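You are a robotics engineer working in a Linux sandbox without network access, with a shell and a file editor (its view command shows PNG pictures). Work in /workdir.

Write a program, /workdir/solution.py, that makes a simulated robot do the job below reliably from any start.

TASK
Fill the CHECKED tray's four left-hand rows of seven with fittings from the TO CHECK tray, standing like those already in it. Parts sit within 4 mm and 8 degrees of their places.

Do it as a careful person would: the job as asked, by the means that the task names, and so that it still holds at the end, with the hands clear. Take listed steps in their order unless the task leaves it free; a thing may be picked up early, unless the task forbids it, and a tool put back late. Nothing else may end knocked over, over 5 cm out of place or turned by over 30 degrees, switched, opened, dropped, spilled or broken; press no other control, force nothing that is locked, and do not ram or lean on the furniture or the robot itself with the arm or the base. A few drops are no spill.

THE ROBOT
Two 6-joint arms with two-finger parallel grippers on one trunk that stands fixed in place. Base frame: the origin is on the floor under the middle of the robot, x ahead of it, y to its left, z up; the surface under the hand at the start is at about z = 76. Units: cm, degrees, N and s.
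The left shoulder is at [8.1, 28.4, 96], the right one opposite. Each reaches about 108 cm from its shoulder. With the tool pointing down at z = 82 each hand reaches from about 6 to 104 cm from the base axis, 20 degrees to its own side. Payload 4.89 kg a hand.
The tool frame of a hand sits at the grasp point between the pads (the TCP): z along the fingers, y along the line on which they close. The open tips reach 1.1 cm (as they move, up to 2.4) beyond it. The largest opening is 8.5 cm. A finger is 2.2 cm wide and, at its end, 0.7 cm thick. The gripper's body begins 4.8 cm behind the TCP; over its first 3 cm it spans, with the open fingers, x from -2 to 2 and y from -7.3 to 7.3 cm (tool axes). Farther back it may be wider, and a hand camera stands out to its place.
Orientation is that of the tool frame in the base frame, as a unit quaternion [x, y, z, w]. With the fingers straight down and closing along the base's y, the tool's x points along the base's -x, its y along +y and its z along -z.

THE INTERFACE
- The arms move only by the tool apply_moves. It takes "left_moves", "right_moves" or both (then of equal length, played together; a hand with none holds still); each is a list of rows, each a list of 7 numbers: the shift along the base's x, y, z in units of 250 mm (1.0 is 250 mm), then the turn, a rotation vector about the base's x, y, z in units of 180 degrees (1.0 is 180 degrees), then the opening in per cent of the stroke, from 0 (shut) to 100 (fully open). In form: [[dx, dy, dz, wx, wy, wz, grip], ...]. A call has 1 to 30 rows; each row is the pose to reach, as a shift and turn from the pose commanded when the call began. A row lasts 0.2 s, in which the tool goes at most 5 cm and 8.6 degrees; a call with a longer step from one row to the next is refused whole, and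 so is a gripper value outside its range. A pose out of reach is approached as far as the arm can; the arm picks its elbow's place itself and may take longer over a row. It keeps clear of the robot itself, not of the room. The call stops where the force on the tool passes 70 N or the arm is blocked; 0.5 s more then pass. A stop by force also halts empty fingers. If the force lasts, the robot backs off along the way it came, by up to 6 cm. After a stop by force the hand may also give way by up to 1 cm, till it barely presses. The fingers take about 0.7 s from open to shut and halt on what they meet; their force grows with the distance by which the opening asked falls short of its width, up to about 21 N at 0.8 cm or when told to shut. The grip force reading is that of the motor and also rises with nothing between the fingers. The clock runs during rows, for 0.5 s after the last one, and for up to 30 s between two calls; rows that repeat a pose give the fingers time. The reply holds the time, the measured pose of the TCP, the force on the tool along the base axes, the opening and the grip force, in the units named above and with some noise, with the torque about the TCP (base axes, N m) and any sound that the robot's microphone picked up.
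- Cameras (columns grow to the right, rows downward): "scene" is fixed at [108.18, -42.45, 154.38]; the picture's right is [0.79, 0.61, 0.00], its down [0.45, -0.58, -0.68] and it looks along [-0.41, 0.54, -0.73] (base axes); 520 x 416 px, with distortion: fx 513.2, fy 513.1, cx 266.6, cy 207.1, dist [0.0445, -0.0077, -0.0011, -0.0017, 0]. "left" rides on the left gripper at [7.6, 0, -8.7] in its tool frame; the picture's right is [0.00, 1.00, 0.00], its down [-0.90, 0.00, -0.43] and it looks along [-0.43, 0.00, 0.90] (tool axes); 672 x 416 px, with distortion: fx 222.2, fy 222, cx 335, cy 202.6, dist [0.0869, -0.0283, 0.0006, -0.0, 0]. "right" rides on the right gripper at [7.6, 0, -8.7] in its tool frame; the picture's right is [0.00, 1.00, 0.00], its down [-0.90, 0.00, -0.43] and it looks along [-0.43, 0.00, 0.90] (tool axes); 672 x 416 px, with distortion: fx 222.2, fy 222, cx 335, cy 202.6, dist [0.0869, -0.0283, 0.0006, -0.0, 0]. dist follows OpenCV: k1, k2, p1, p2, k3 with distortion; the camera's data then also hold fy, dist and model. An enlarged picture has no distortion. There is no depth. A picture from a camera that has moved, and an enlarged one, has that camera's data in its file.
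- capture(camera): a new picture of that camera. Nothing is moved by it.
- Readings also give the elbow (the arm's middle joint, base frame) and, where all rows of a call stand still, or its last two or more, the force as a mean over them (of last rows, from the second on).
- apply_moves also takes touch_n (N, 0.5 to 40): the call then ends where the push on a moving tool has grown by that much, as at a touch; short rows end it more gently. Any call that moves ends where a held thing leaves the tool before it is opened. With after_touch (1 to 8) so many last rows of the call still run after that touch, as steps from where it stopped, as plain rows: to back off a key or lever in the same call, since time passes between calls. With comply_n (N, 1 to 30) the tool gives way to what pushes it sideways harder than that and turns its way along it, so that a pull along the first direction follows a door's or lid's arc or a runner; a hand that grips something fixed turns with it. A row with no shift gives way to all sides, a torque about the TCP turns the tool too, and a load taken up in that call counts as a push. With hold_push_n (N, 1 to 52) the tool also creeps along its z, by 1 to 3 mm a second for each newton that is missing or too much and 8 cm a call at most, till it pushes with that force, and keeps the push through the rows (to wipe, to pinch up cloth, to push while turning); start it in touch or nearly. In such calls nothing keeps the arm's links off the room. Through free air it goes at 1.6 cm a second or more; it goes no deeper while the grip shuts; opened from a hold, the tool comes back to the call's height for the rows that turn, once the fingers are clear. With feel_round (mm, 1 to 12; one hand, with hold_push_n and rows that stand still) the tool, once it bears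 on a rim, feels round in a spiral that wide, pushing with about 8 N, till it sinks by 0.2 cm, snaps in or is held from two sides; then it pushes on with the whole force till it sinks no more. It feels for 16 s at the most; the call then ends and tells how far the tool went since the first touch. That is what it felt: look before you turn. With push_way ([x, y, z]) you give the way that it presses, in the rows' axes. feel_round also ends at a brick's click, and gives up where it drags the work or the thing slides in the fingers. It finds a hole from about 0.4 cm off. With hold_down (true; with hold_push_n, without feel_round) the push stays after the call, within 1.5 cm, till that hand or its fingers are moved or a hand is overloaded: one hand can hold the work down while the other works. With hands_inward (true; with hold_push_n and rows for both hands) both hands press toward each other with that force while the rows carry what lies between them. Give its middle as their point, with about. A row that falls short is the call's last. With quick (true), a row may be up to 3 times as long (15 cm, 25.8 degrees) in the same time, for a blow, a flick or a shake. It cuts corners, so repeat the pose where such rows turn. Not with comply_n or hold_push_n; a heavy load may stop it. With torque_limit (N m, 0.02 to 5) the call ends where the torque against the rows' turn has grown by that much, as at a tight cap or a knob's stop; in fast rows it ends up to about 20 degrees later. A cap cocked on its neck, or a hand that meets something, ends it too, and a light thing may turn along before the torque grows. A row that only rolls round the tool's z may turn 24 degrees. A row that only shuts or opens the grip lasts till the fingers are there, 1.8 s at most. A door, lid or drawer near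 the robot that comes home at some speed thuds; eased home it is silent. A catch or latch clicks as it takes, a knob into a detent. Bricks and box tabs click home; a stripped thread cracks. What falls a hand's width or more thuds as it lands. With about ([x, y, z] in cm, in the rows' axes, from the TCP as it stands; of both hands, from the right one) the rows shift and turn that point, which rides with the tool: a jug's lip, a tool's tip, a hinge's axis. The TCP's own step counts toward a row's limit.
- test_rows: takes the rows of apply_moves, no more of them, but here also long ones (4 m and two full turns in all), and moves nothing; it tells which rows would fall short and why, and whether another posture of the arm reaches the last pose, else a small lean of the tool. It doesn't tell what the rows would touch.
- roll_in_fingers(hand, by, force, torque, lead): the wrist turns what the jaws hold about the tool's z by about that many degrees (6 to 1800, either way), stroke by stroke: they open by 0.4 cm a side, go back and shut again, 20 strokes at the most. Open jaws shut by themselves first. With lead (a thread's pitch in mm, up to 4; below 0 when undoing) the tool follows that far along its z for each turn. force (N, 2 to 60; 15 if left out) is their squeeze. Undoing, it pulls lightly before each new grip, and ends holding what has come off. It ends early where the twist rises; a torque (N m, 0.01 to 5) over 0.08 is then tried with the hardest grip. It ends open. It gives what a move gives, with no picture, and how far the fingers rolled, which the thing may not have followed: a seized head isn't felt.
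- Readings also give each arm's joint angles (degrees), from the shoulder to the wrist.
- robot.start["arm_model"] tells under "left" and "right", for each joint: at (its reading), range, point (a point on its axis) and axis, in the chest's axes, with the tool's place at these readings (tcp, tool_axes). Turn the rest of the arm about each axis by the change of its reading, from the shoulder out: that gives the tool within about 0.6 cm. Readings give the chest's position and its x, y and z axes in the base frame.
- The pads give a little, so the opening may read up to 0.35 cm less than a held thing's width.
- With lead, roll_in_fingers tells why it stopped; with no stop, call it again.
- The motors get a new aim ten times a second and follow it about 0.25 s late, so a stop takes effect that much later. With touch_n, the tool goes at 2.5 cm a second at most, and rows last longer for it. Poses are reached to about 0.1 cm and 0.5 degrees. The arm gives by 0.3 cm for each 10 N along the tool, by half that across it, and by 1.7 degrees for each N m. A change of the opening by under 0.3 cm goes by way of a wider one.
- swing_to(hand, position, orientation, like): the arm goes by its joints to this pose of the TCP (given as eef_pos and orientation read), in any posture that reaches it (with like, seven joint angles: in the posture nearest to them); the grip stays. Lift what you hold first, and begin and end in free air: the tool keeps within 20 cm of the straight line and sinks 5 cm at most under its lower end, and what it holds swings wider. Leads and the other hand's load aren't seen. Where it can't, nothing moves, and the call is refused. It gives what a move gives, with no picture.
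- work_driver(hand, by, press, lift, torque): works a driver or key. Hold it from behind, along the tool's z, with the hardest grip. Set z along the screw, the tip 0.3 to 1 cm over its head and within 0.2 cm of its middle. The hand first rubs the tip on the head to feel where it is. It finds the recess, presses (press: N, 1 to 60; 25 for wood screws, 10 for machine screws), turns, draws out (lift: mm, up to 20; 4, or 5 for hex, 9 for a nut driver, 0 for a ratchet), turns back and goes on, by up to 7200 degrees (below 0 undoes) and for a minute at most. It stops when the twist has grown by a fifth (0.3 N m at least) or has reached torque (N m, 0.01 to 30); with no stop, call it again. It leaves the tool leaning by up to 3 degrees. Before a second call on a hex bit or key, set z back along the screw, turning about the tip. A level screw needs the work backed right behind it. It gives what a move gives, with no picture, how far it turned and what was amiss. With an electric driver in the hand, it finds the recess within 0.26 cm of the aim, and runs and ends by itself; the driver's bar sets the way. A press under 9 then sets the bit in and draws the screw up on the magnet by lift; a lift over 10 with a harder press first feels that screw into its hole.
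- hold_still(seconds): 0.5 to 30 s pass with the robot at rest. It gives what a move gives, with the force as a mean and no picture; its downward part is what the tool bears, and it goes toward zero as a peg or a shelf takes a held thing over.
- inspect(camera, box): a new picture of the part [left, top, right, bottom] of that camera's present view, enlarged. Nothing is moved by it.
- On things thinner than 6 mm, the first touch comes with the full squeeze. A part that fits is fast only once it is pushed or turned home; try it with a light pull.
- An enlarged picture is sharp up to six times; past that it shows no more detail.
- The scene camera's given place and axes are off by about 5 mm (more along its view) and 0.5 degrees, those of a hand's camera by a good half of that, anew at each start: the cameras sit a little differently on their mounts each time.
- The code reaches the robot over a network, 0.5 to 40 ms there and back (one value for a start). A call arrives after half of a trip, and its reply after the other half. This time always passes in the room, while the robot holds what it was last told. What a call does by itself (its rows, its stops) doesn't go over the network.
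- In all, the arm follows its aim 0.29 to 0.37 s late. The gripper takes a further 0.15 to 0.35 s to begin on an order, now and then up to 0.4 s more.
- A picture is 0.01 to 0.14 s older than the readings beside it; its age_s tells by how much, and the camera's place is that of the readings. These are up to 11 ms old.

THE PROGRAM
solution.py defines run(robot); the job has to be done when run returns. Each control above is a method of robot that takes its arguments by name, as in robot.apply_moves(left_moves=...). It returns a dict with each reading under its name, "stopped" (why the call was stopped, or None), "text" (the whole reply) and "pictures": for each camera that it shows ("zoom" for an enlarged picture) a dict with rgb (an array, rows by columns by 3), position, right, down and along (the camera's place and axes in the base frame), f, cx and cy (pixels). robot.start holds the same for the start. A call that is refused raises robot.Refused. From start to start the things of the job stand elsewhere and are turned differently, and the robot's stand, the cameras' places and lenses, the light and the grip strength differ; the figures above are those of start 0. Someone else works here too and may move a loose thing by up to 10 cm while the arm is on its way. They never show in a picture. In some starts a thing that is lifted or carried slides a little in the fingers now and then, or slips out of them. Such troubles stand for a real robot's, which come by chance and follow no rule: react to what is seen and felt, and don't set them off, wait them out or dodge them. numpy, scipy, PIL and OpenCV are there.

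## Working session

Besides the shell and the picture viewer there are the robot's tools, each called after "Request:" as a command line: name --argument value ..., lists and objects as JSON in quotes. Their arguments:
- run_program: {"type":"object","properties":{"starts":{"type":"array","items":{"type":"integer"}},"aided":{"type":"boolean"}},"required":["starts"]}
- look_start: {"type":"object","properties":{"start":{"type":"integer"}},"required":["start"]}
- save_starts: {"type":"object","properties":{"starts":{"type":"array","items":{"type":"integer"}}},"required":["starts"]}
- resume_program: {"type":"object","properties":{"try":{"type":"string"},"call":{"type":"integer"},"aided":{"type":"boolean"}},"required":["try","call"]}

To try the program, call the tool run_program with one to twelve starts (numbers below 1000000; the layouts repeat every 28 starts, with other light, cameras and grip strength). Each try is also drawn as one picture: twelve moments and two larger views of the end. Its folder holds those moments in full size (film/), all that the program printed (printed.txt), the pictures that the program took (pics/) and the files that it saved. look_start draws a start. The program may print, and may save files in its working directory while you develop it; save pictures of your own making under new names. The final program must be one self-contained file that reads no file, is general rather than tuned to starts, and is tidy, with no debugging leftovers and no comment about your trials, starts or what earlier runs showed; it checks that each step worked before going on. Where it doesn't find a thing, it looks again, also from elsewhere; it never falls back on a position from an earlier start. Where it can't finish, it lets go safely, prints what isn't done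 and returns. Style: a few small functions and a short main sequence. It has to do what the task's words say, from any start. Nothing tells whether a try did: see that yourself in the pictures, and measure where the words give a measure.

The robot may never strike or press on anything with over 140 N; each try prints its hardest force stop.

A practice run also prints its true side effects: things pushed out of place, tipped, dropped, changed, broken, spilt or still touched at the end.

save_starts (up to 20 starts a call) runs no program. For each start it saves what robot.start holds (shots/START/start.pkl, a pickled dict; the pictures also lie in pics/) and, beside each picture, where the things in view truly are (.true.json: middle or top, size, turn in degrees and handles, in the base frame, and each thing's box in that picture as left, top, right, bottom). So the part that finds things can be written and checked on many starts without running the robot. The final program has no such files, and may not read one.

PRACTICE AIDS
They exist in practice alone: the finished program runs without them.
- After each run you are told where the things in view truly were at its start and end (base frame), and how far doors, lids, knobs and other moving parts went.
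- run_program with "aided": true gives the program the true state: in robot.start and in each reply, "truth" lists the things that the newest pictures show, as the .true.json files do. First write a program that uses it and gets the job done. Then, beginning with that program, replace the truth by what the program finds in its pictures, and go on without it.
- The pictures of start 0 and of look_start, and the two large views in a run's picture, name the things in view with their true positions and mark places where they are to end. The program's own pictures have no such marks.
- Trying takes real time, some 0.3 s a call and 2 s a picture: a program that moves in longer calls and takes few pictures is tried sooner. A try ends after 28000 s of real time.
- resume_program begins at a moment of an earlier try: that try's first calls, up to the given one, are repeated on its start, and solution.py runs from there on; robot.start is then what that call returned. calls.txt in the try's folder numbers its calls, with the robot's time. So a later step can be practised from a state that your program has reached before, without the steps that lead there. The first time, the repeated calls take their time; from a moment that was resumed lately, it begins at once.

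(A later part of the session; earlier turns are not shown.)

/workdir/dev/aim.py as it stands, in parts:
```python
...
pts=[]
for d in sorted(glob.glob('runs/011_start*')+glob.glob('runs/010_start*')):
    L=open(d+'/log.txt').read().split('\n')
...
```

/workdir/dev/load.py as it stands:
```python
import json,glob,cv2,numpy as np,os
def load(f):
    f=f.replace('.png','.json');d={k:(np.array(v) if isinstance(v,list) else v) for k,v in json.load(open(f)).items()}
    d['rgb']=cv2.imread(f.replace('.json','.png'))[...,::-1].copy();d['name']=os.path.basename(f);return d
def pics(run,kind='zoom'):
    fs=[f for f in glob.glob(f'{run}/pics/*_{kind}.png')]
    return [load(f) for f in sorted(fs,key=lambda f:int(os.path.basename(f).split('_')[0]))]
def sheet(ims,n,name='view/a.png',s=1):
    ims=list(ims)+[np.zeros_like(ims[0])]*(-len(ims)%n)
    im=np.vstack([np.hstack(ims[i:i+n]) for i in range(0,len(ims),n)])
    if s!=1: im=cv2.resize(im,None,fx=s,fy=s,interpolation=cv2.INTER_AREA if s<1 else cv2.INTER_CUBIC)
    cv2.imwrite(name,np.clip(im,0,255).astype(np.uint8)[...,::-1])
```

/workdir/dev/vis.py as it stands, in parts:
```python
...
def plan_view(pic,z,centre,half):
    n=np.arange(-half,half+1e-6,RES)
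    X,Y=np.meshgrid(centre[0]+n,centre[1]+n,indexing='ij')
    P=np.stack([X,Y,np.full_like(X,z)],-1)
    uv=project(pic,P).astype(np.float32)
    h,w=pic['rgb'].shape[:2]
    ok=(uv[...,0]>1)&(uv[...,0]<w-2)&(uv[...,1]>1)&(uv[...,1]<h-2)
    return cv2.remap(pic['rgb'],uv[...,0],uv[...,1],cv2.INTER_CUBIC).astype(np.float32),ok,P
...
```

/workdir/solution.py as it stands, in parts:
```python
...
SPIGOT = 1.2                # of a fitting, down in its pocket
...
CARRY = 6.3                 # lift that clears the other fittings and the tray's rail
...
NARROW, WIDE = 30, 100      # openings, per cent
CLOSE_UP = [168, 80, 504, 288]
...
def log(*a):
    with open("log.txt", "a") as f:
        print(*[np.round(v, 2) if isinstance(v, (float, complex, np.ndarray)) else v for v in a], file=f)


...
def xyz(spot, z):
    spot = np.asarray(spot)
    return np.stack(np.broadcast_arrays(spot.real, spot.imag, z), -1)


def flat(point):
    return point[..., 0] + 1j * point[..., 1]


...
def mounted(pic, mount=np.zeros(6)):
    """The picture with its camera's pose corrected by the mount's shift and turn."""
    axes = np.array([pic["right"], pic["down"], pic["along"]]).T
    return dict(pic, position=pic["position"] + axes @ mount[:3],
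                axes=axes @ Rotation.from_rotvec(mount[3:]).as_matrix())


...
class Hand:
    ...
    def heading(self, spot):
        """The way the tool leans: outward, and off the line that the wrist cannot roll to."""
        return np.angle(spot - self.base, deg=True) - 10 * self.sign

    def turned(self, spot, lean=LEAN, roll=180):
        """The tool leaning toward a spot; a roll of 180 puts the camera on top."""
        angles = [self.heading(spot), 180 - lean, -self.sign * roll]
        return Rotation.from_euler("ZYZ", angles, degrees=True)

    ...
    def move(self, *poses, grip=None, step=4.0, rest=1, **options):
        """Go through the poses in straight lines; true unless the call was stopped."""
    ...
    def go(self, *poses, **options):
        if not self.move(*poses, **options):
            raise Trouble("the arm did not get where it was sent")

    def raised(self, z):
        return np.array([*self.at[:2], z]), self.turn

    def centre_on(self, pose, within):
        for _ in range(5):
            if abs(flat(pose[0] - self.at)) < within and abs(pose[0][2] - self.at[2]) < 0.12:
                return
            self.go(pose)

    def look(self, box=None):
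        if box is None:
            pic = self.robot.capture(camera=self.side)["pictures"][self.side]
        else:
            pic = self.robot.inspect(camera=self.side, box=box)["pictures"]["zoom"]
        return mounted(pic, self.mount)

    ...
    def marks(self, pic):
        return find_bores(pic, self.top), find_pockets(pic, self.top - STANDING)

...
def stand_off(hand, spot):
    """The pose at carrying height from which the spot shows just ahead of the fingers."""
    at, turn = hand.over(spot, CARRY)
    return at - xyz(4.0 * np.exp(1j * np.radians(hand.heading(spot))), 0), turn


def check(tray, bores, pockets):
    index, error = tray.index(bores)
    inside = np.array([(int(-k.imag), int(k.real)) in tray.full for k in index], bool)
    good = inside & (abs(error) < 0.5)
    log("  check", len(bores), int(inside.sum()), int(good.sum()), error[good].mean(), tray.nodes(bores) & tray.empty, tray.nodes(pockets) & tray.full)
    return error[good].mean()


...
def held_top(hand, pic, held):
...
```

View /workdir/view/a.png

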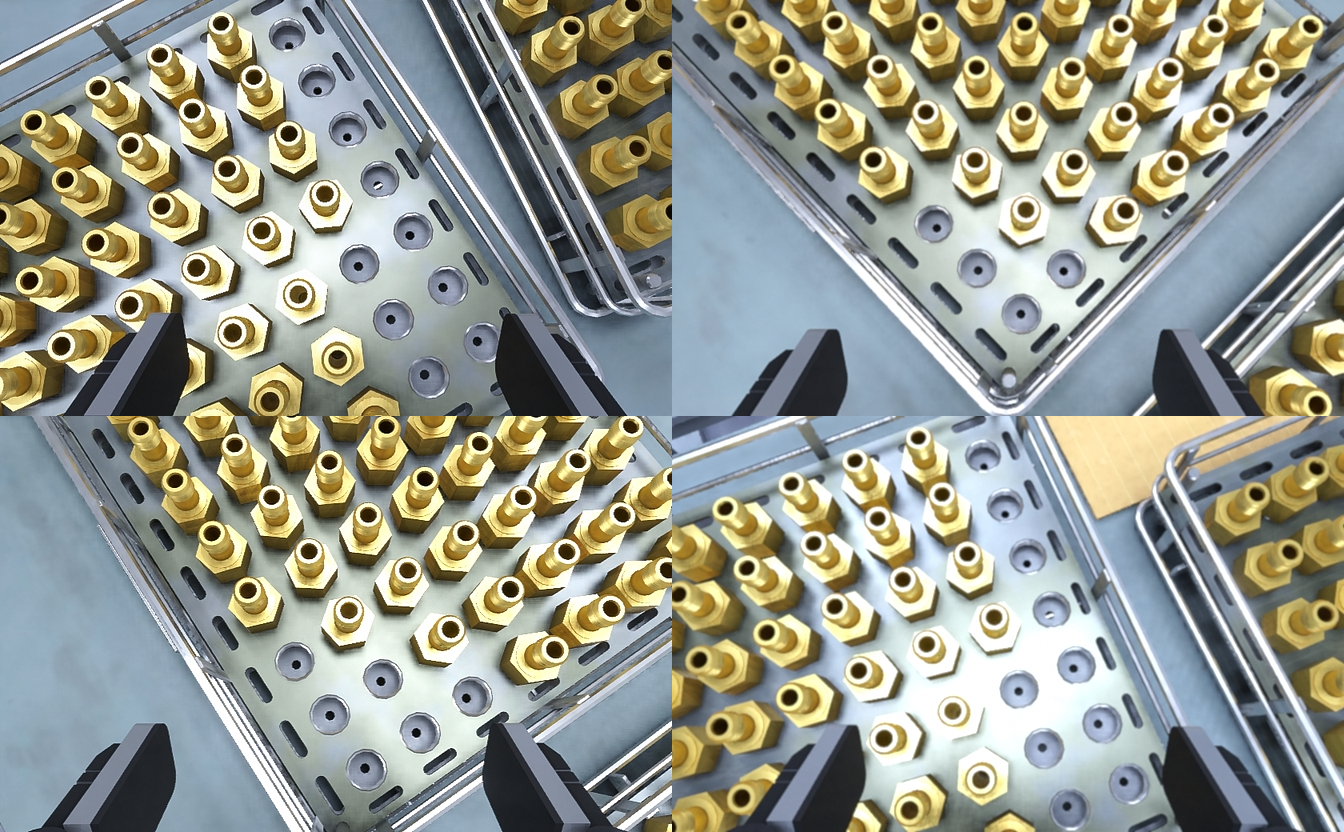

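```bash
cd /workdir && sed -i "s/+glob.glob('runs\/010_start\*')//" dev/aim.py && python3 dev/aim.py
```

```text
runs/011_start10 right 15 top (0.05-0.15j) 0.015 foot-top 0.13j 0.021 0.035 dl (0.03-0.07j)
runs/011_start11 right 13 top (0.04-0.09j) 0.019 foot-top (-0.01+0.06j) 0.019 0.044 dl (0.04-0.01j)
runs/011_start18 right 14 top (-0.01-0j) 0.015 foot-top (0.01+0.02j) 0.033 0.065 dl (0.02-0.01j)
runs/011_start2 right 39 top (0.05-0.16j) 0.02 foot-top 0.14j 0.019 0.054 dl (0.05-0.04j)
runs/011_start20 left 12 top (-0.02-0j) 0.011 foot-top (0.01+0.02j) 0.022 0.077 dl (0.03+0.01j)
runs/011_start3 right 14 top (-0.01+0.08j) 0.015 foot-top (-0.01-0.06j) 0.026 0.049 dl (0.05-0.01j)
runs/011_start4 left 15 top (0.04-0.12j) 0.013 foot-top (0.01+0.11j) 0.024 0.049 dl (0.04+0j)
runs/011_start5 right 21 top (0.03-0.15j) 0.022 foot-top (0.03+0.14j) 0.04 0.062 dl (0.05-0.03j)
runs/011_start6 right 12 top (-0.04+0.06j) 0.009 foot-top -0.02j 0.024 0.045 dl (0.04-0.01j)
runs/011_start7 right 18 top (-0.01-0.08j) 0.022 foot-top (0.02+0.06j) 0.03 0.063 dl (0.05-0.02j)
runs/011_start8 left 11 top (0.01-0.07j) 0.013 foot-top (-0+0.05j) 0.031 0.058 dl (0.06+0.03j)
runs/011_start9 left 23 top (0.04-0.04j) 0.008 foot-top (0.01+0j) 0.015 0.035 dl (0.03+0.04j)
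```

View /workdir/view/a.png

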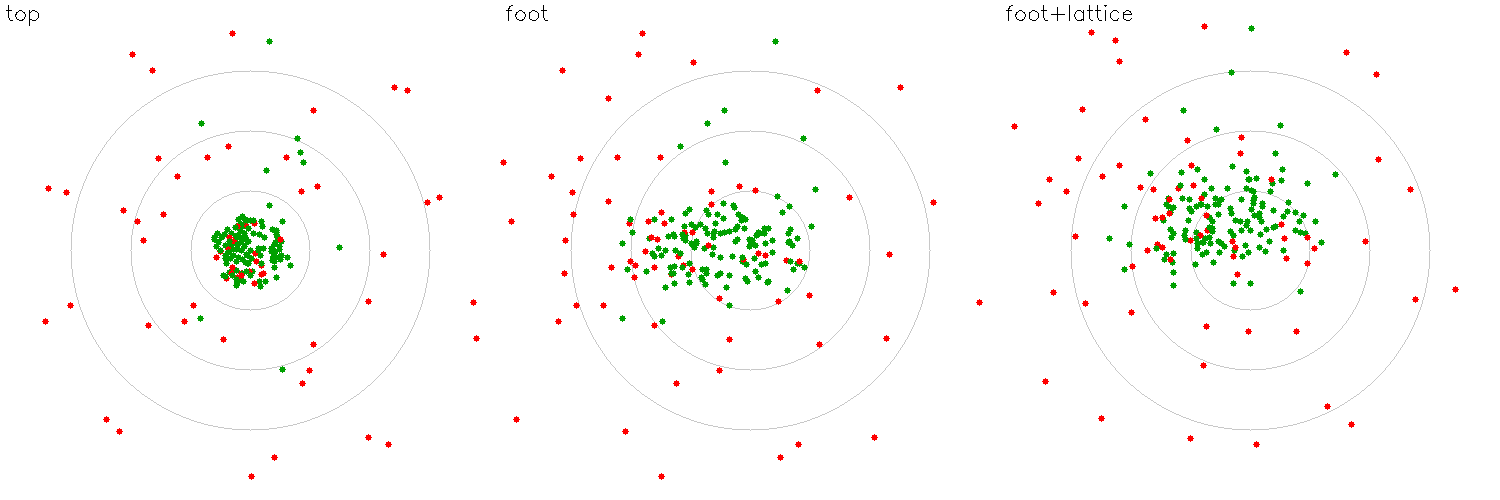

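```bash
cd /workdir && grep -h calib runs/011_start{10,2,5,4,18,3,6}/log.txt; for s in 4 20; do tail -8 runs/011_start$s/log.txt; done; python3 - <<'E'
import sys;sys.path.insert(0,'dev')
from load import *
ims=[]
for s in (4,20):
    P=pics(f'runs/011_start{s}','left');ims+=[p['rgb'] for p in P[-2:]];print([p['name'] for p in P[-4:]])
sheet(ims,2)
E
```

```text
calib left [36, 34, 41, 41, 36] [ 0.2   0.32 -0.46] [-0.09 -0.06 -0.16] 83.12 0.19
calib right [14, 13, 16, 20, 14] [ 0.02 -0.08  0.1 ] [ 0.07 -0.11 -0.11] 83.15 0.12
calib left [36, 37, 44, 44, 38] [-0.26 -0.06 -0.99] [-0.1   0.34 -0.18] 83.29 0.2
calib right [17, 14, 16, 21, 16] [-0.01 -0.09 -0.07] [-0.04  0.24  0.03] 83.22 0.21
calib left [34, 33, 41, 40, 24] [ 0.07  0.18 -0.13] [-0.01  0.3  -0.15] 83.27 0.21
calib right [14, 13, 16, 20, 14] [0.09 0.   0.56] [-0.12 -0.07  0.2 ] 83.17 0.19
calib left [35, 33, 39, 40, 35] [ 0.16  0.3  -0.13] [-0.2  -0.03 -0.61] 83.23 0.19
calib left [35, 38, 43, 43, 36] [ 0.33 -0.27 -0.09] [-0.15 -0.11  0.02] 83.16 0.22
calib right [15, 13, 16, 21, 14] [ 0.11 -0.08 -0.22] [-0.01  0.02 -0.18] 83.25 0.21
calib left [28, 33, 34, 34, 29] [-0.1   0.29 -0.33] [-0.29  0.12  0.17] 83.23 0.27
calib right [15, 13, 16, 20, 14] [ 0.07 -0.34 -0.31] [-0.18  0.43 -0.2 ] 83.3 0.27
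calib left [32, 33, 40, 40, 36] [ 0.06 -0.2  -0.48] [-0.14  0.24  0.13] 83.13 0.2
calib right [18, 13, 16, 22, 14] [ 0.18  0.26 -0.26] [0.05 0.03 0.21] 83.18 0.18
  check 12 12 12 (-0.04+0.07j) set() set()
  held 1.61 (0.09-0.11j) 0.96 (-0.03+0.14j) 0.79
  pocket (60.9+1.12j) (0.01-0.04j)
  in (0.02-0.01j) (0.02+0.04j) 0.01 [ 0.3  0.  -0.2] True
survey (71.96+6.61j) [(27, 25)]
survey (72.36-21.2j) [(27, 56)]
survey (71.31+40.14j) [(41, 24), (27, 56)]
end 41 27 {(3, 0)}
  check 11 11 11 (-0.04+0.02j) set() set()
  held 1.6 (-0.04-0j) 0.87 (0.04-0.04j) 0.58
  pocket (60.89+1.27j) (0.02-0.01j)
  in (0.03-0.04j) (0.02-0.03j) -0.0 [ 0.1  0.4 -0.7] True
survey (72.2+7.01j) [(26, 25)]
survey (72.68-20.81j) [(26, 56)]
survey (66.3+38.82j) [(43, 24), (26, 56)]
end 43 26 {(3, 1), (3, 0)}
['020_left.json', '248_left.json', '250_left.json', '252_left.json']
['226_left.json', '248_left.json', '250_left.json', '252_left.json']
```

View /workdir/view/a.png

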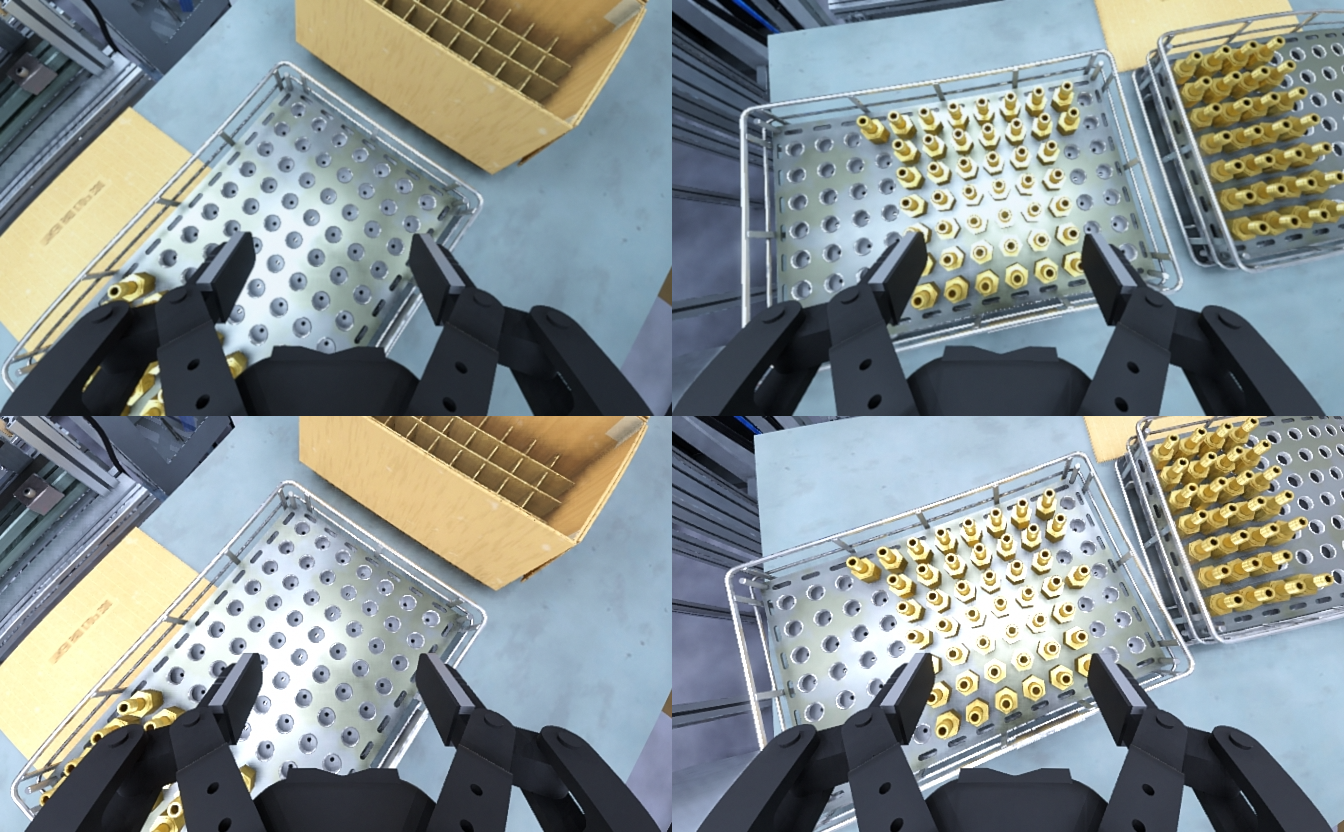

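```bash
cd /workdir && for s in 9 20; do grep -c cycle runs/010_start$s/log.txt; tail -7 runs/010_start$s/log.txt; done; grep -n "held" runs/011_start20/log.txt | head -12; grep -h trays runs/011_start*/log.txt | head -3; python3 -c "
import json;d=json.load(open('dev/layouts.json'));print(d if isinstance(d,list) and len(str(d))<400 else str(d)[:600])"; cat runs/011_start3/printed.txt | head; ls start0/pics shots/0 shots/0/pics
```

```text
3
  pocket (87.05+4.81j) (0.06+0.01j)
  in (-0.05+0.08j) (0.07-0.15j) -0.0 [-0.7  0.1  1.2] True
cycle (9, 2) (2, 2) 70.8
  check 17 15 15 (-0.06+0.01j) set() set()
  grip 1.54 37.2 [0.02 0.06 0.1 ] [ 0.3  0.7 -0.2]
STOP stopped in row 2 (left hand): the held thing left the tool; the commanded pose is now the measured one
not done: the arm did not get where it was sent
4
  check 19 15 15 (-0.02-0.02j) set() set()
  grip 1.57 24.9 [-0.05  0.03  0.05] [-0.1  0.  -0.7]
  check 11 11 11 (-0.02-0.01j) set() set()
  held 0.0 (0.2+0.5j) 0.15 (-0.09-0.09j) 0.3
  pocket (64.6+4.98j) (0.07-0.02j)
STOP stopped in row 1 (left hand): the held thing left the tool; the commanded pose is now the measured one
not done: the arm did not get where it was sent
12:  held 1.6 (-0.04+0.02j) 0.92 0.08j 0.9
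19:  held 1.58 -0.02j 0.9 (-0.02+0.13j) 0.88
26:  held 1.61 0j 0.92 (-0.01+0.04j) 0.82
33:  held 1.58 (-0.03+0j) 0.89 (-0.02-0.04j) 0.92
40:  held 1.57 (-0.01+0j) 0.88 (0.03-0.08j) 0.76
47:  held 1.6 (-0.02+0.01j) 0.91 (0.03+0.11j) 0.81
55:  held 1.6 (-0.06-0.01j) 0.92 (0.03-0.08j) 0.84
62:  held 1.56 (-0.02-0j) 0.91 (-0.01+0.03j) 0.88
69:  held 1.6 (0.02-0.01j) 0.91 (-0.01+0.09j) 0.84
76:  held 1.59 (-0.07-0.02j) 0.88 (0.03-0.06j) 0.8
82:STOP stopped in row 1 (left hand): the held thing left the tool; the commanded pose is now the measured one 9 264.4 [67.41 28.49 90.62] 0.0
88:  held 1.6 (-0.04-0j) 0.87 (0.04-0.04j) 0.58
trays right (56.15+27.76j) -1.04 (56.06-7.91j) -0.02 46 16
trays right (59.06+33.2j) 4.62 (65.95-2.9j) 0.03 52 16
trays right (56.02+30.3j) -0.53 (55.95-7.76j) 0.06 52 16
{'0': [75.95, 2.25, 71.40926374643465, 14.441180934573698, -2.5], '1': [70.95, 7.25, 66.49303152768513, 20.111653521391613, -4.0], '2': [60.949999999999996, -2.75, 58.45570413759294, 8.999790797593409, 0.5], '3': [70.95, -7.75, 70.26267765990433, 4.888857440395542, 1.0], '4': [60.949999999999996, 12.25, 59.8174959236837, 25.123095211951437, -0.5], '5': [60.949999999999996, -2.75, 60.91954559619338, 9.63216253433897, -3.0000000000000004], '6': [65.95, -7.75, 54.797940787723405, 4.118330030942592, -0.5], '7': [70.95, -2.75, 71.54656167715191, 8.806984134117009, 3.0000000000000004], '8': [60.9499
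shots/0:
pics
start.pkl

shots/0/pics:
000_left.json
000_left.png
000_left.true.json
000_right.json
000_right.png
000_right.true.json
000_scene.json
000_scene.png
000_scene.true.json

start0/pics:
000_left.json
000_left.png
000_right.json
000_right.png
000_scene.json
000_scene.png
```

```bash
cd /workdir && python3 - <<'E'
import sys;sys.path.insert(0,'dev')
from load import *
ims=[cv2.imread(f'shots/{s}/pics/000_scene.png')[...,::-1] for s in (0,1,2,4,9,21)]
sheet(ims,3)
E
```

```text
(no output)
```

View /workdir/view/a.png

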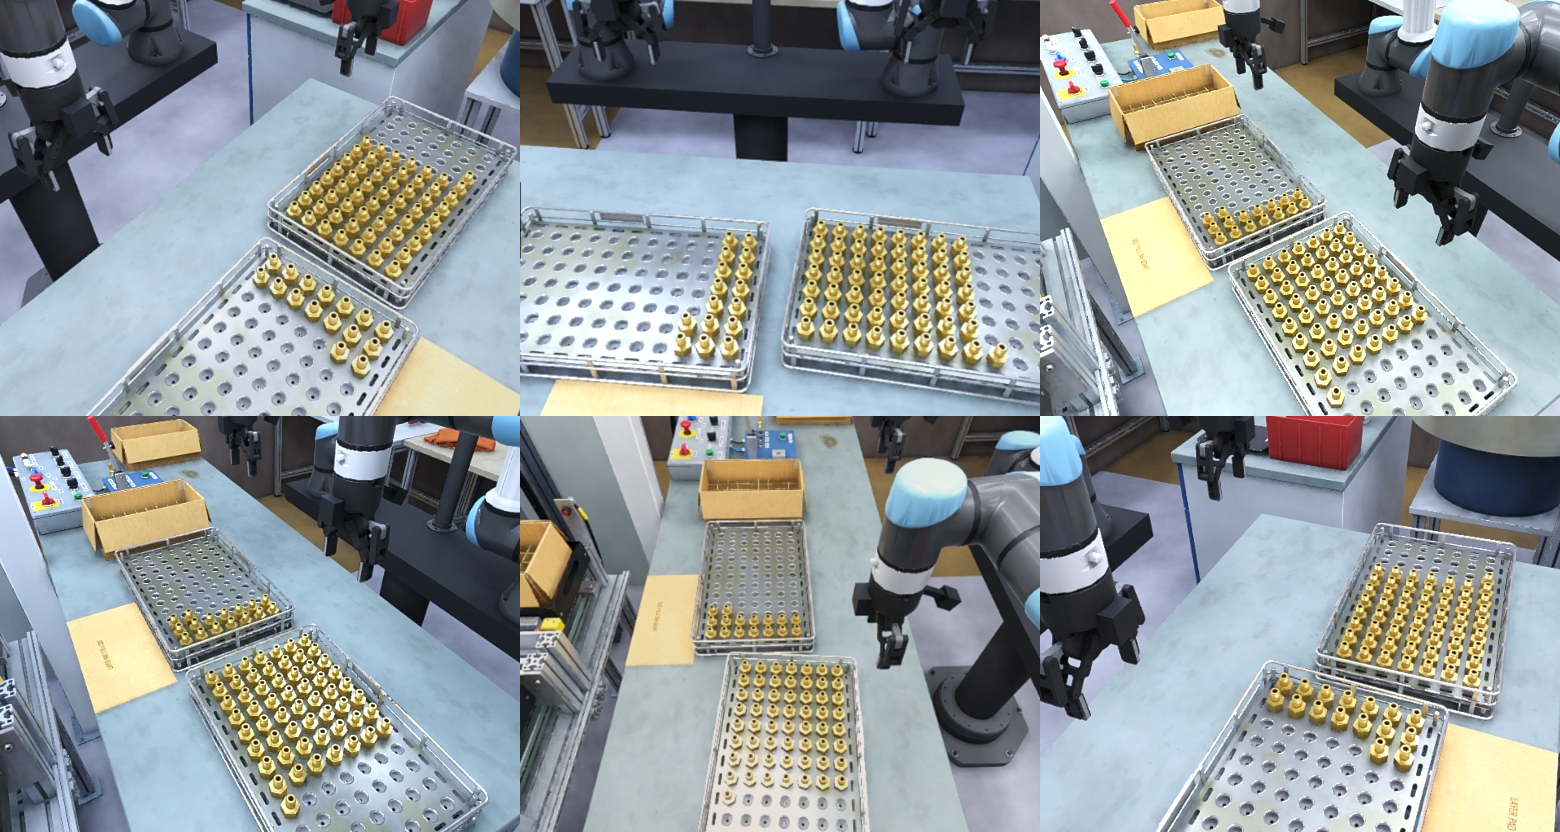

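```bash
cd /workdir && cp solution.py dev/v011.py && cat > dev/tail_feel.py <<'E'


OFFS = iter([0.2, 0.2j, -0.25, -0.25j, 0.35, -0.35j, 0.25+0.25j, -0.25+0.25j, 0.15, -0.15j, 0.45, -0.45])
def place(hand, tray, node, held):
    hand.go(stand_off(hand, tray.spot(node)), rest=2)
    pic = hand.look(CLOSE_UP)
    bores, pockets = hand.marks(pic)
    shift = check(tray, bores, pockets)
    held = held_top(hand, pic, held)
    spot = tray.spot(node) + shift
    turn = hand.turned(spot)
    def pose(offset, lift):
        return xyz(spot + offset, hand.top + lift) - turn.apply(held), turn
    hand.go(pose(0, CARRY), pose(0, SPIGOT + 1.5))
    offset = next(OFFS) * np.exp(1j * np.radians(hand.heading(spot)))
    hand.centre_on(pose(offset, SPIGOT + 0.5), 0.06)
    hand.move(pose(offset, -0.3), step=0.3, rest=0, touch_n=4)
    top = hand.at + hand.turn.apply(held)
    log("  in", offset, flat(top) - spot, top[2] - hand.top, hand.force, hand.reply["clock"])
    if top[2] - hand.top > 0.8:
        hand.move(rest=4, hold_push_n=6, feel_round=5, push_way=[0, 0, -1])
        top = hand.at + hand.turn.apply(held)
        log("  FEEL", flat(top) - spot, top[2] - hand.top, hand.force, hand.reply["clock"], hand.width, np.degrees((hand.turn * turn.inv()).as_rotvec()), hand.reply["text"][:400].split("clock")[0])
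        held_top(hand, hand.look(CLOSE_UP), held)
    if top[2] - hand.top > 0.8:
        for offset in [0, 0, *(0.18 * np.exp(1j * np.pi / 3 * np.arange(6))), *(0.36 * np.exp(1j * np.pi / 5 * np.arange(10)))]:
            hand.centre_on(pose(offset, SPIGOT + 0.5), 0.06)
            hand.move(pose(offset, -0.3), step=0.3, rest=0, touch_n=4)
            top = hand.at + hand.turn.apply(held)
            log("  again", flat(top) - spot, top[2] - hand.top)
            if top[2] - hand.top < 0.8:
                break
    hand.go(grip=NARROW, rest=0)
    hand.go(hand.raised(hand.at[2] + 2.5), hand.raised(hand.at[2] + CARRY), step=1.6, rest=0)
    tray.full.add(node)
    tray.empty.discard(node)
E
cat dev/v011.py dev/tail_feel.py > solution.py
```

```text
(no output)
```

Request:
run_program --starts '[6]'

```text
start 6: the program ran to its end; ended at 460 s after 281 calls; force stops 0; side effects: none; picture: runs/012_start6/film.png
truly, at the start (base frame, cm): brass fitting middle [88.0, -7.8, 80.7], turned 86.0 degrees; brass fitting middle [88.1, -11.5, 80.7], turned 35.0 degrees; brass fitting middle [88.1, -15.1, 80.7], turned 79.0 degrees; brass fitting middle [84.3, -15.2, 80.7], turned -77.0 degrees; brass fitting middle [66.0, -7.8, 80.7], turned -26.0 degrees; brass fitting middle [69.6, -7.7, 80.7], turned -150.0 degrees; brass fitting middle [73.3, -7.8, 80.7], turned 160.0 degrees; brass fitting middle [77.0, -7.7, 80.7], turned -28.0 degrees; brass fitting middle [80.7, -7.8, 80.7], turned -31.0 degrees; brass fitting middle [84.4, -7.8, 80.7], turned 144.0 degrees; brass fitting middle [65.9, -11.4, 80.7], turned -139.0 degrees; brass fitting middle [69.7, -11.4, 80.7], turned 159.0 degrees; brass fitting middle [73.3, -11.4, 80.7],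 turned -142.0 degrees; brass fitting middle [77.0, -11.4, 80.7], turned -85.0 degrees; brass fitting middle [80.6, -11.5, 80.7], turned 143.0 degrees; brass fitting middle [84.3, -11.5, 80.7], turned 144.0 degrees
truly, at the end (base frame, cm): brass fitting middle [88.0, -7.8, 80.7], turned 86.0 degrees; brass fitting middle [88.1, -11.5, 80.7], turned 35.0 degrees; brass fitting middle [88.1, -15.1, 80.7], turned 79.0 degrees; brass fitting middle [84.3, -15.2, 80.7], turned -77.0 degrees; brass fitting middle [66.0, -7.8, 80.7], turned -26.0 degrees; brass fitting middle [69.6, -7.7, 80.7], turned -150.0 degrees; brass fitting middle [73.3, -7.8, 80.7], turned 160.0 degrees; brass fitting middle [77.0, -7.7, 80.7], turned -28.0 degrees; brass fitting middle [80.7, -7.8, 80.7], turned -31.0 degrees; brass fitting middle [84.4, -7.8, 80.7], turned 144.0 degrees; brass fitting middle [65.9, -11.4, 80.7], turned -139.0 degrees; brass fitting middle [69.7, -11.4, 80.7], turned 159.0 degrees; brass fitting middle [73.3, -11.4, 80.7], turned -142.0 degrees; brass fitting middle [77.0, -11.4, 80.7], turned -85.0 degrees; brass fitting middle [80.6, -11.5, 80.7], turned 143.0 degrees; brass fitting middle [84.3, -11.5, 80.7], turned 144.0 degrees
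```

```bash
cd /workdir && grep -v "check\|survey\|grip" runs/012_start6/log.txt | cut -c1-420 | grep -v '^$' | head -70
```

```text
hint 32 (60.5+17j)
calib left [32, 33, 40, 40, 35] [ 0.06 -0.19 -0.48] [-0.13  0.24  0.17] 83.16 0.22
calib right [18, 13, 16, 22, 14] [ 0.19  0.28 -0.19] [0.12 0.01 0.21] 83.13 0.21
trays right (55.04+30.28j) -0.73 (65.9-7.68j) -0.08 51 16
cycle (7, 0) (2, 4) 47.8
  held 1.54 (-0.04+0.04j) 0.91 (-0.04-0.02j) 0.94
  in (0.17+0.1j) (0.09+0.08j) 1.12 [-0.2 -0.4 -1.3] 64.0
  FEEL (-0.24-0.12j) -0.08 [ 5.3 -0.5  3.9] 82.2 1.54 [ 0.12 -0.75  1.27] 
  held 1.54 (-0.08+0.01j) 0.9 (0.22-0.02j) 0.76
cycle (6, 0) (2, 3) 86.0
  held 1.59 (-0.01+0.02j) 0.9 (-0.01-0.04j) 0.95
  in (-0.1+0.17j) (-0.11+0.15j) -0.0 [-0.2 -0.7 -0.4] 103.7
cycle (7, 1) (2, 2) 106.6
STOP stopped in row 2 (right hand): the held thing left the tool; the commanded pose is now the measured one 9 116.1 [57.69  3.5  90.49] 0.0
TROUBLE the arm did not get where it was sent 116.1 [57.69  3.5  90.49] 0.0 []
cycle (6, 1) (2, 1) 118.8
  held 1.62 (-0+0.05j) 0.89 (-0.01-0.08j) 0.89
  in (-0.21-0.14j) (-0.23-0.17j) 1.19 [ 1.2  0.7 -0.1] 133.9
STOP stopped in row 5 (right hand): it sank and bears again, or is held from two sides; the commanded pose is now the measured one 5 142.3 [ 68.85 -15.69  84.2 ] 1.62
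  FEEL (0.11-0.03j) -0.05 [-0.7  0.4  1.4] 142.3 1.62 [ 0.04 -0.31  0.02] 
  held 1.62 (-0.03-0.01j) 0.87 (0.01+0j) 0.71
cycle (5, 0) (2, 0) 145.2
  held 1.56 (0.01+0.04j) 0.9 (0.01-0.1j) 0.78
  in (0.14-0.21j) (0.09-0.28j) 1.17 [-0.3  0.4  0.3] 160.6
STOP stopped in row 5 (right hand): it sank and bears again, or is held from two sides; the commanded pose is now the measured one 5 169.9 [ 65.45 -15.89  84.33] 1.56
  FEEL (0.42-0.12j) 0.01 [-0.6  0.1 -0.5] 169.9 1.56 [1.78 0.42 0.54] 
  held 1.56 (0.02-0j) 0.91 (-0.37+0.18j) 0.45
cycle (7, 2) (3, 6) 172.8
  held 1.6 (-0.04+0.08j) 0.91 (-0.02-0.11j) 0.87
  in (0.32+0.15j) (0.3+0.17j) 1.18 [ 0.6 -0.3  0.3] 189.1
STOP stopped in row 5 (right hand): it sank and bears again, or is held from two sides; the commanded pose is now the measured one 5 201.2 [ 86.97 -19.14  84.11] 1.59
  FEEL (-0.04+0.16j) -0.1 [-0.5  0.9  0.3] 201.2 1.59 [-0.05  0.13 -0.03] 
  held 1.59 (-0.08-0.05j) 0.87 (-0-0.01j) 0.81
cycle (5, 1) (3, 5) 204.5
  held 1.55 (-0.03+0.04j) 0.91 (-0-0.01j) 0.91
  in (0.16-0.31j) (0.19-0.29j) 1.47 [0.  0.9 0.5] 221.7
STOP stopped in row 5 (right hand): it sank and bears again, or is held from two sides; the commanded pose is now the measured one 5 229.1 [ 83.42 -19.31  84.53] 1.55
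  FEEL (0.11-0.02j) 0.25 [0.2 0.8 0.2] 229.1 1.55 [0.46 0.06 0.04] 
  held 1.55 -0.02j 0.9 (-0.12-0.04j) 0.71
cycle (6, 2) (3, 4) 232.1
  held 1.59 (-0.01+0.05j) 0.88 (0.02+0.04j) 0.95
  in (0.11+0.34j) (0.13+0.39j) 1.18 [ 0.8 -0.2 -0.3] 248.9
STOP stopped in row 5 (right hand): it sank and bears again, or is held from two sides; the commanded pose is now the measured one 5 255.0 [ 79.88 -19.22  84.38] 1.59
  FEEL (0.19+0.05j) -0.0 [ 0.2 -0.3  0.2] 255.0 1.59 [-0.21 -0.02 -0.09] 
  held 1.59 (-0.04-0.02j) 0.88 (-0.1+0.08j) 0.75
cycle (4, 0) (3, 3) 257.9
  held 1.56 (-0.08+0.06j) 0.89 (-0.06+0.01j) 0.94
  in (-0.34+0.1j) (-0.36+0.13j) 1.16 [0.6 0.3 0.5] 276.0
  FEEL (-0.56+0.63j) 1.18 [ 0.1 -1.5  4.9] 293.2 1.56 [-0.05  0.17  0.36] 
  held 1.56 (0.09-0.01j) 0.9 (-0.19+0.12j) 0.37
  again (0.03-0.02j) 1.11
  again (0.01+0.03j) 1.07
  again (0.24+0.04j) 1.06
  again (0.1+0.14j) 1.06
  again (-0.07+0.2j) 1.09
  again (-0.14+0.01j) 1.1
  again (-0.19-0.18j) 1.11
  again (0.15-0.11j) 1.11
  again (0.36+0.03j) 1.06
  again (0.33+0.22j) 1.01
  again (0.08+0.37j) 1.06
  again (-0.1+0.31j) 1.06
  again (-0.28+0.25j) 1.11
  again (-0.33+0.03j) 1.14
  again (-0.26-0.21j) 1.11
  again (-0.1-0.32j) 1.15
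  again (0.13-0.33j) 1.14
  again (0.28-0.23j) 1.12
cycle (7, 3) (3, 2) 356.4
  held 1.55 (-0.02+0.06j) 0.91 (0.03-0.06j) 0.95
```

```bash
cd /workdir && python3 - <<'E'
import sys;sys.path.insert(0,'dev')
from load import *
import v011 as S
P=pics('runs/011_start6','right');print([(p['name'],np.round(p['position'],1)) for p in P])
m=np.r_[0.18,0.26,-0.26,np.radians([0.05,0.03,0.21])]
ims=[]
for z in (84,83):
  for p in (P[1],P[6],P[7]):
    v,val,sp=S.plan_view(S.mounted(p,m),z,66-3j,14,0.05)
    v=v.copy()
    for k in range(-14,15,2):
        i=int((k+14)/0.05);v[i,::6]=(255,0,0);v[::6,i]=(255,0,0)
    ims.append(v[::-1,::-1])
sheet(ims,3,s=0.9)
E
```

```text
[('000_right.json', array([ 44.2, -29. , 118.6])), ('028_right.json', array([ 67.3, -15.1, 107.3])), ('031_right.json', array([ 70.7, -13.8, 105.1])), ('033_right.json', array([ 72.6, -12.7, 107.1])), ('036_right.json', array([ 68.8, -14.4, 109.2])), ('038_right.json', array([ 76.2, -10.9, 101.2])), ('041_right.json', array([ 72.5, -12.6, 109.1])), ('044_right.json', array([ 64.1,   2.2, 109.1])), ('046_right.json', array([ 61.4,   9. , 109.1])), ('160_right.json', array([ 54.3,   7.3, 105.2])), ('247_right.json', array([ 71. , -15.2, 109.2])), ('249_right.json', array([ 70.9, -41.3, 109.2])), ('251_right.json', array([ 63.1,  14.1, 109. ])), ('253_right.json', array([ 60.6, -10.6, 109.3]))]
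```

View /workdir/view/a.png

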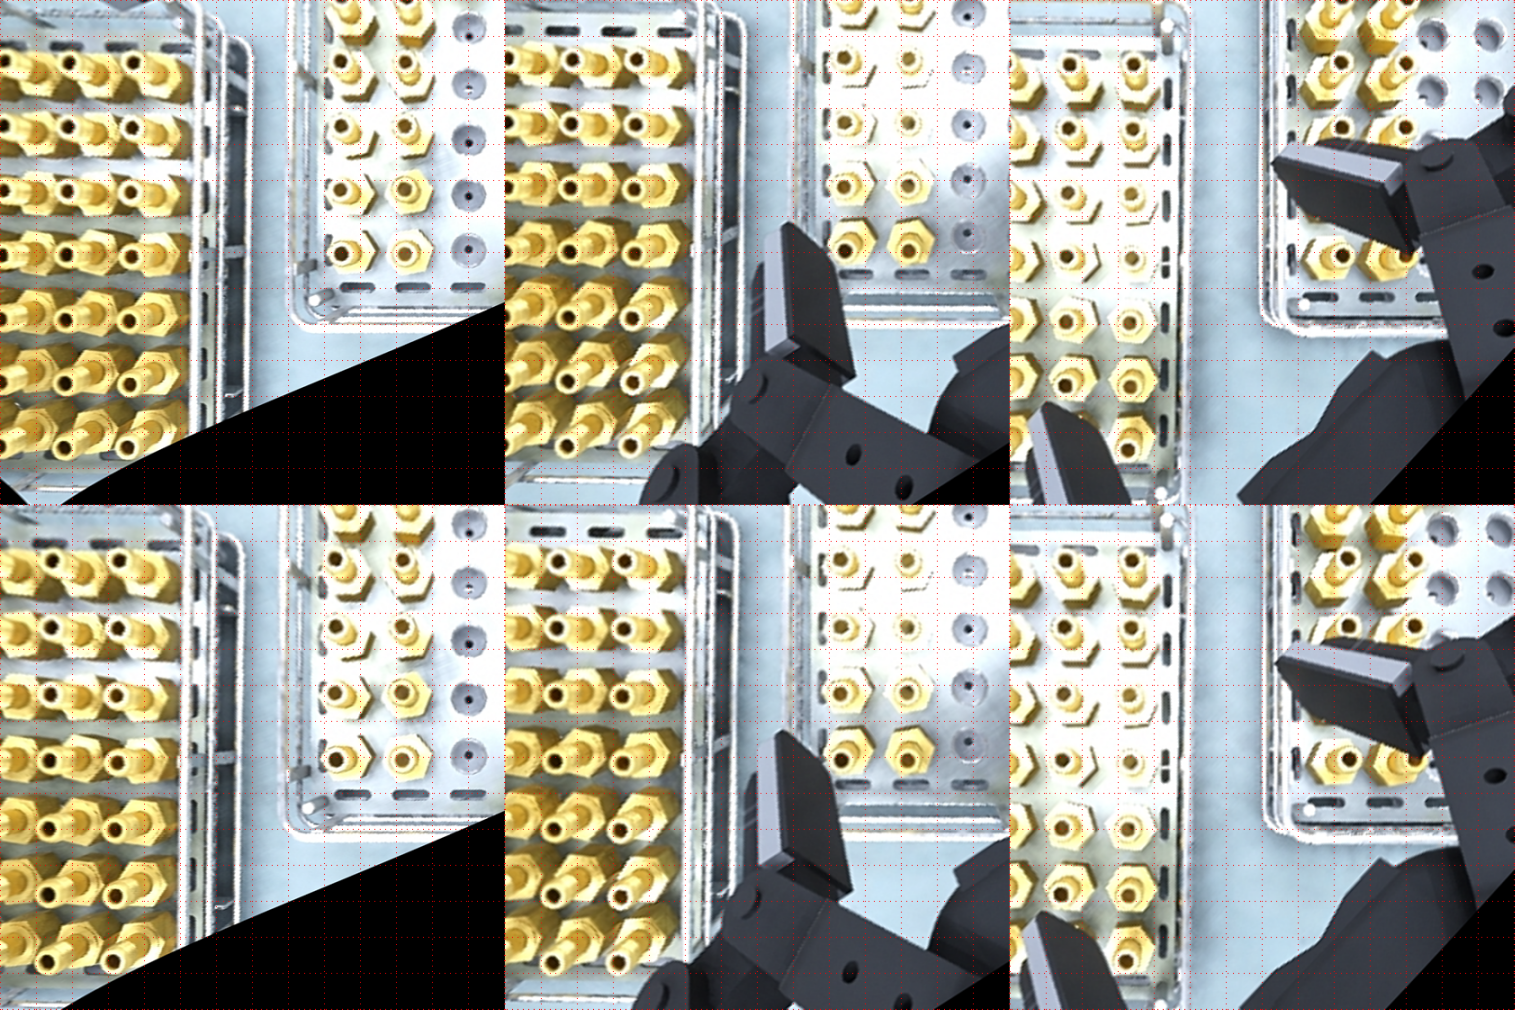

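```bash
cd /workdir && python3 - <<'E'
import sys,json,pickle;sys.path.insert(0,'dev')
from load import *
import v011 as S
L=json.load(open('dev/layouts.json'));ims=[]
for s in range(28):
    x0,y0,sx,sy,a=L[str(s)]
    st=np.exp(1j*np.radians(a))*3.68
    src=[complex(sx,sy)+st*(p+1j*r) for p in range(7) for r in range(8)]
    holes=[complex(x0,y0)+3.68*(p-1j*r) for r in (2,3) for p in range(7)]
    f=lambda b:max(sorted(abs(np.array(src)-b))[11],abs(np.array(holes)-b).max())
    l,r=f(6+42j),f(6-42j)
    print(s,round(x0),round(y0),round(sx-x0),'L' if l<r else 'R',round(l),round(r),end=' | ')
    if s in (0,1,2,4,6,9,21,13):
        d=pickle.load(open(f'shots/{s}/start.pkl','rb'))
        v,_,_=S.plan_view(S.mounted(d['pictures']['scene']),76,complex(x0-5,y0),38,0.2);v=v.copy()
        for k in range(-30,31,10):
            i=int((k+5+38)/0.2);j=int((k+38)/.2);v[i,::4]=(255,0,0);v[::4,j]=(255,0,0)
        ims.append(v[::-1,::-1])
sheet(ims,4)
E
```

```text
0 76 2 -5 R 105 99 | 1 71 7 -4 R 98 97 | 2 61 -3 -2 R 95 84 | 3 71 -8 -1 R 106 91 | 4 61 12 -1 L 87 96 | 5 61 -3 0 R 95 86 | 6 66 -8 -11 R 102 86 | 7 71 -3 1 R 103 93 | 8 61 7 10 L 90 100 | 9 76 12 -9 L 101 103 | 10 56 -8 -1 R 94 79 | 11 66 -3 -5 R 99 88 | 12 66 7 -3 L 94 94 | 13 71 2 -7 R 101 95 | 14 71 -3 -1 R 103 93 | 15 76 7 -5 R 103 101 | 16 66 -3 -12 R 99 88 | 17 76 2 -6 R 105 99 | 18 56 -8 0 R 94 79 | 19 66 7 -4 R 94 93 | 20 61 12 -3 L 87 94 | 21 71 12 6 L 96 107 | 22 71 2 0 R 101 95 | 23 71 2 -10 R 101 95 | 24 56 -3 2 R 91 84 | 25 66 7 -4 L 94 94 | 26 61 7 -8 R 90 88 | 27 66 -3 -5 R 99 88 | 
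```

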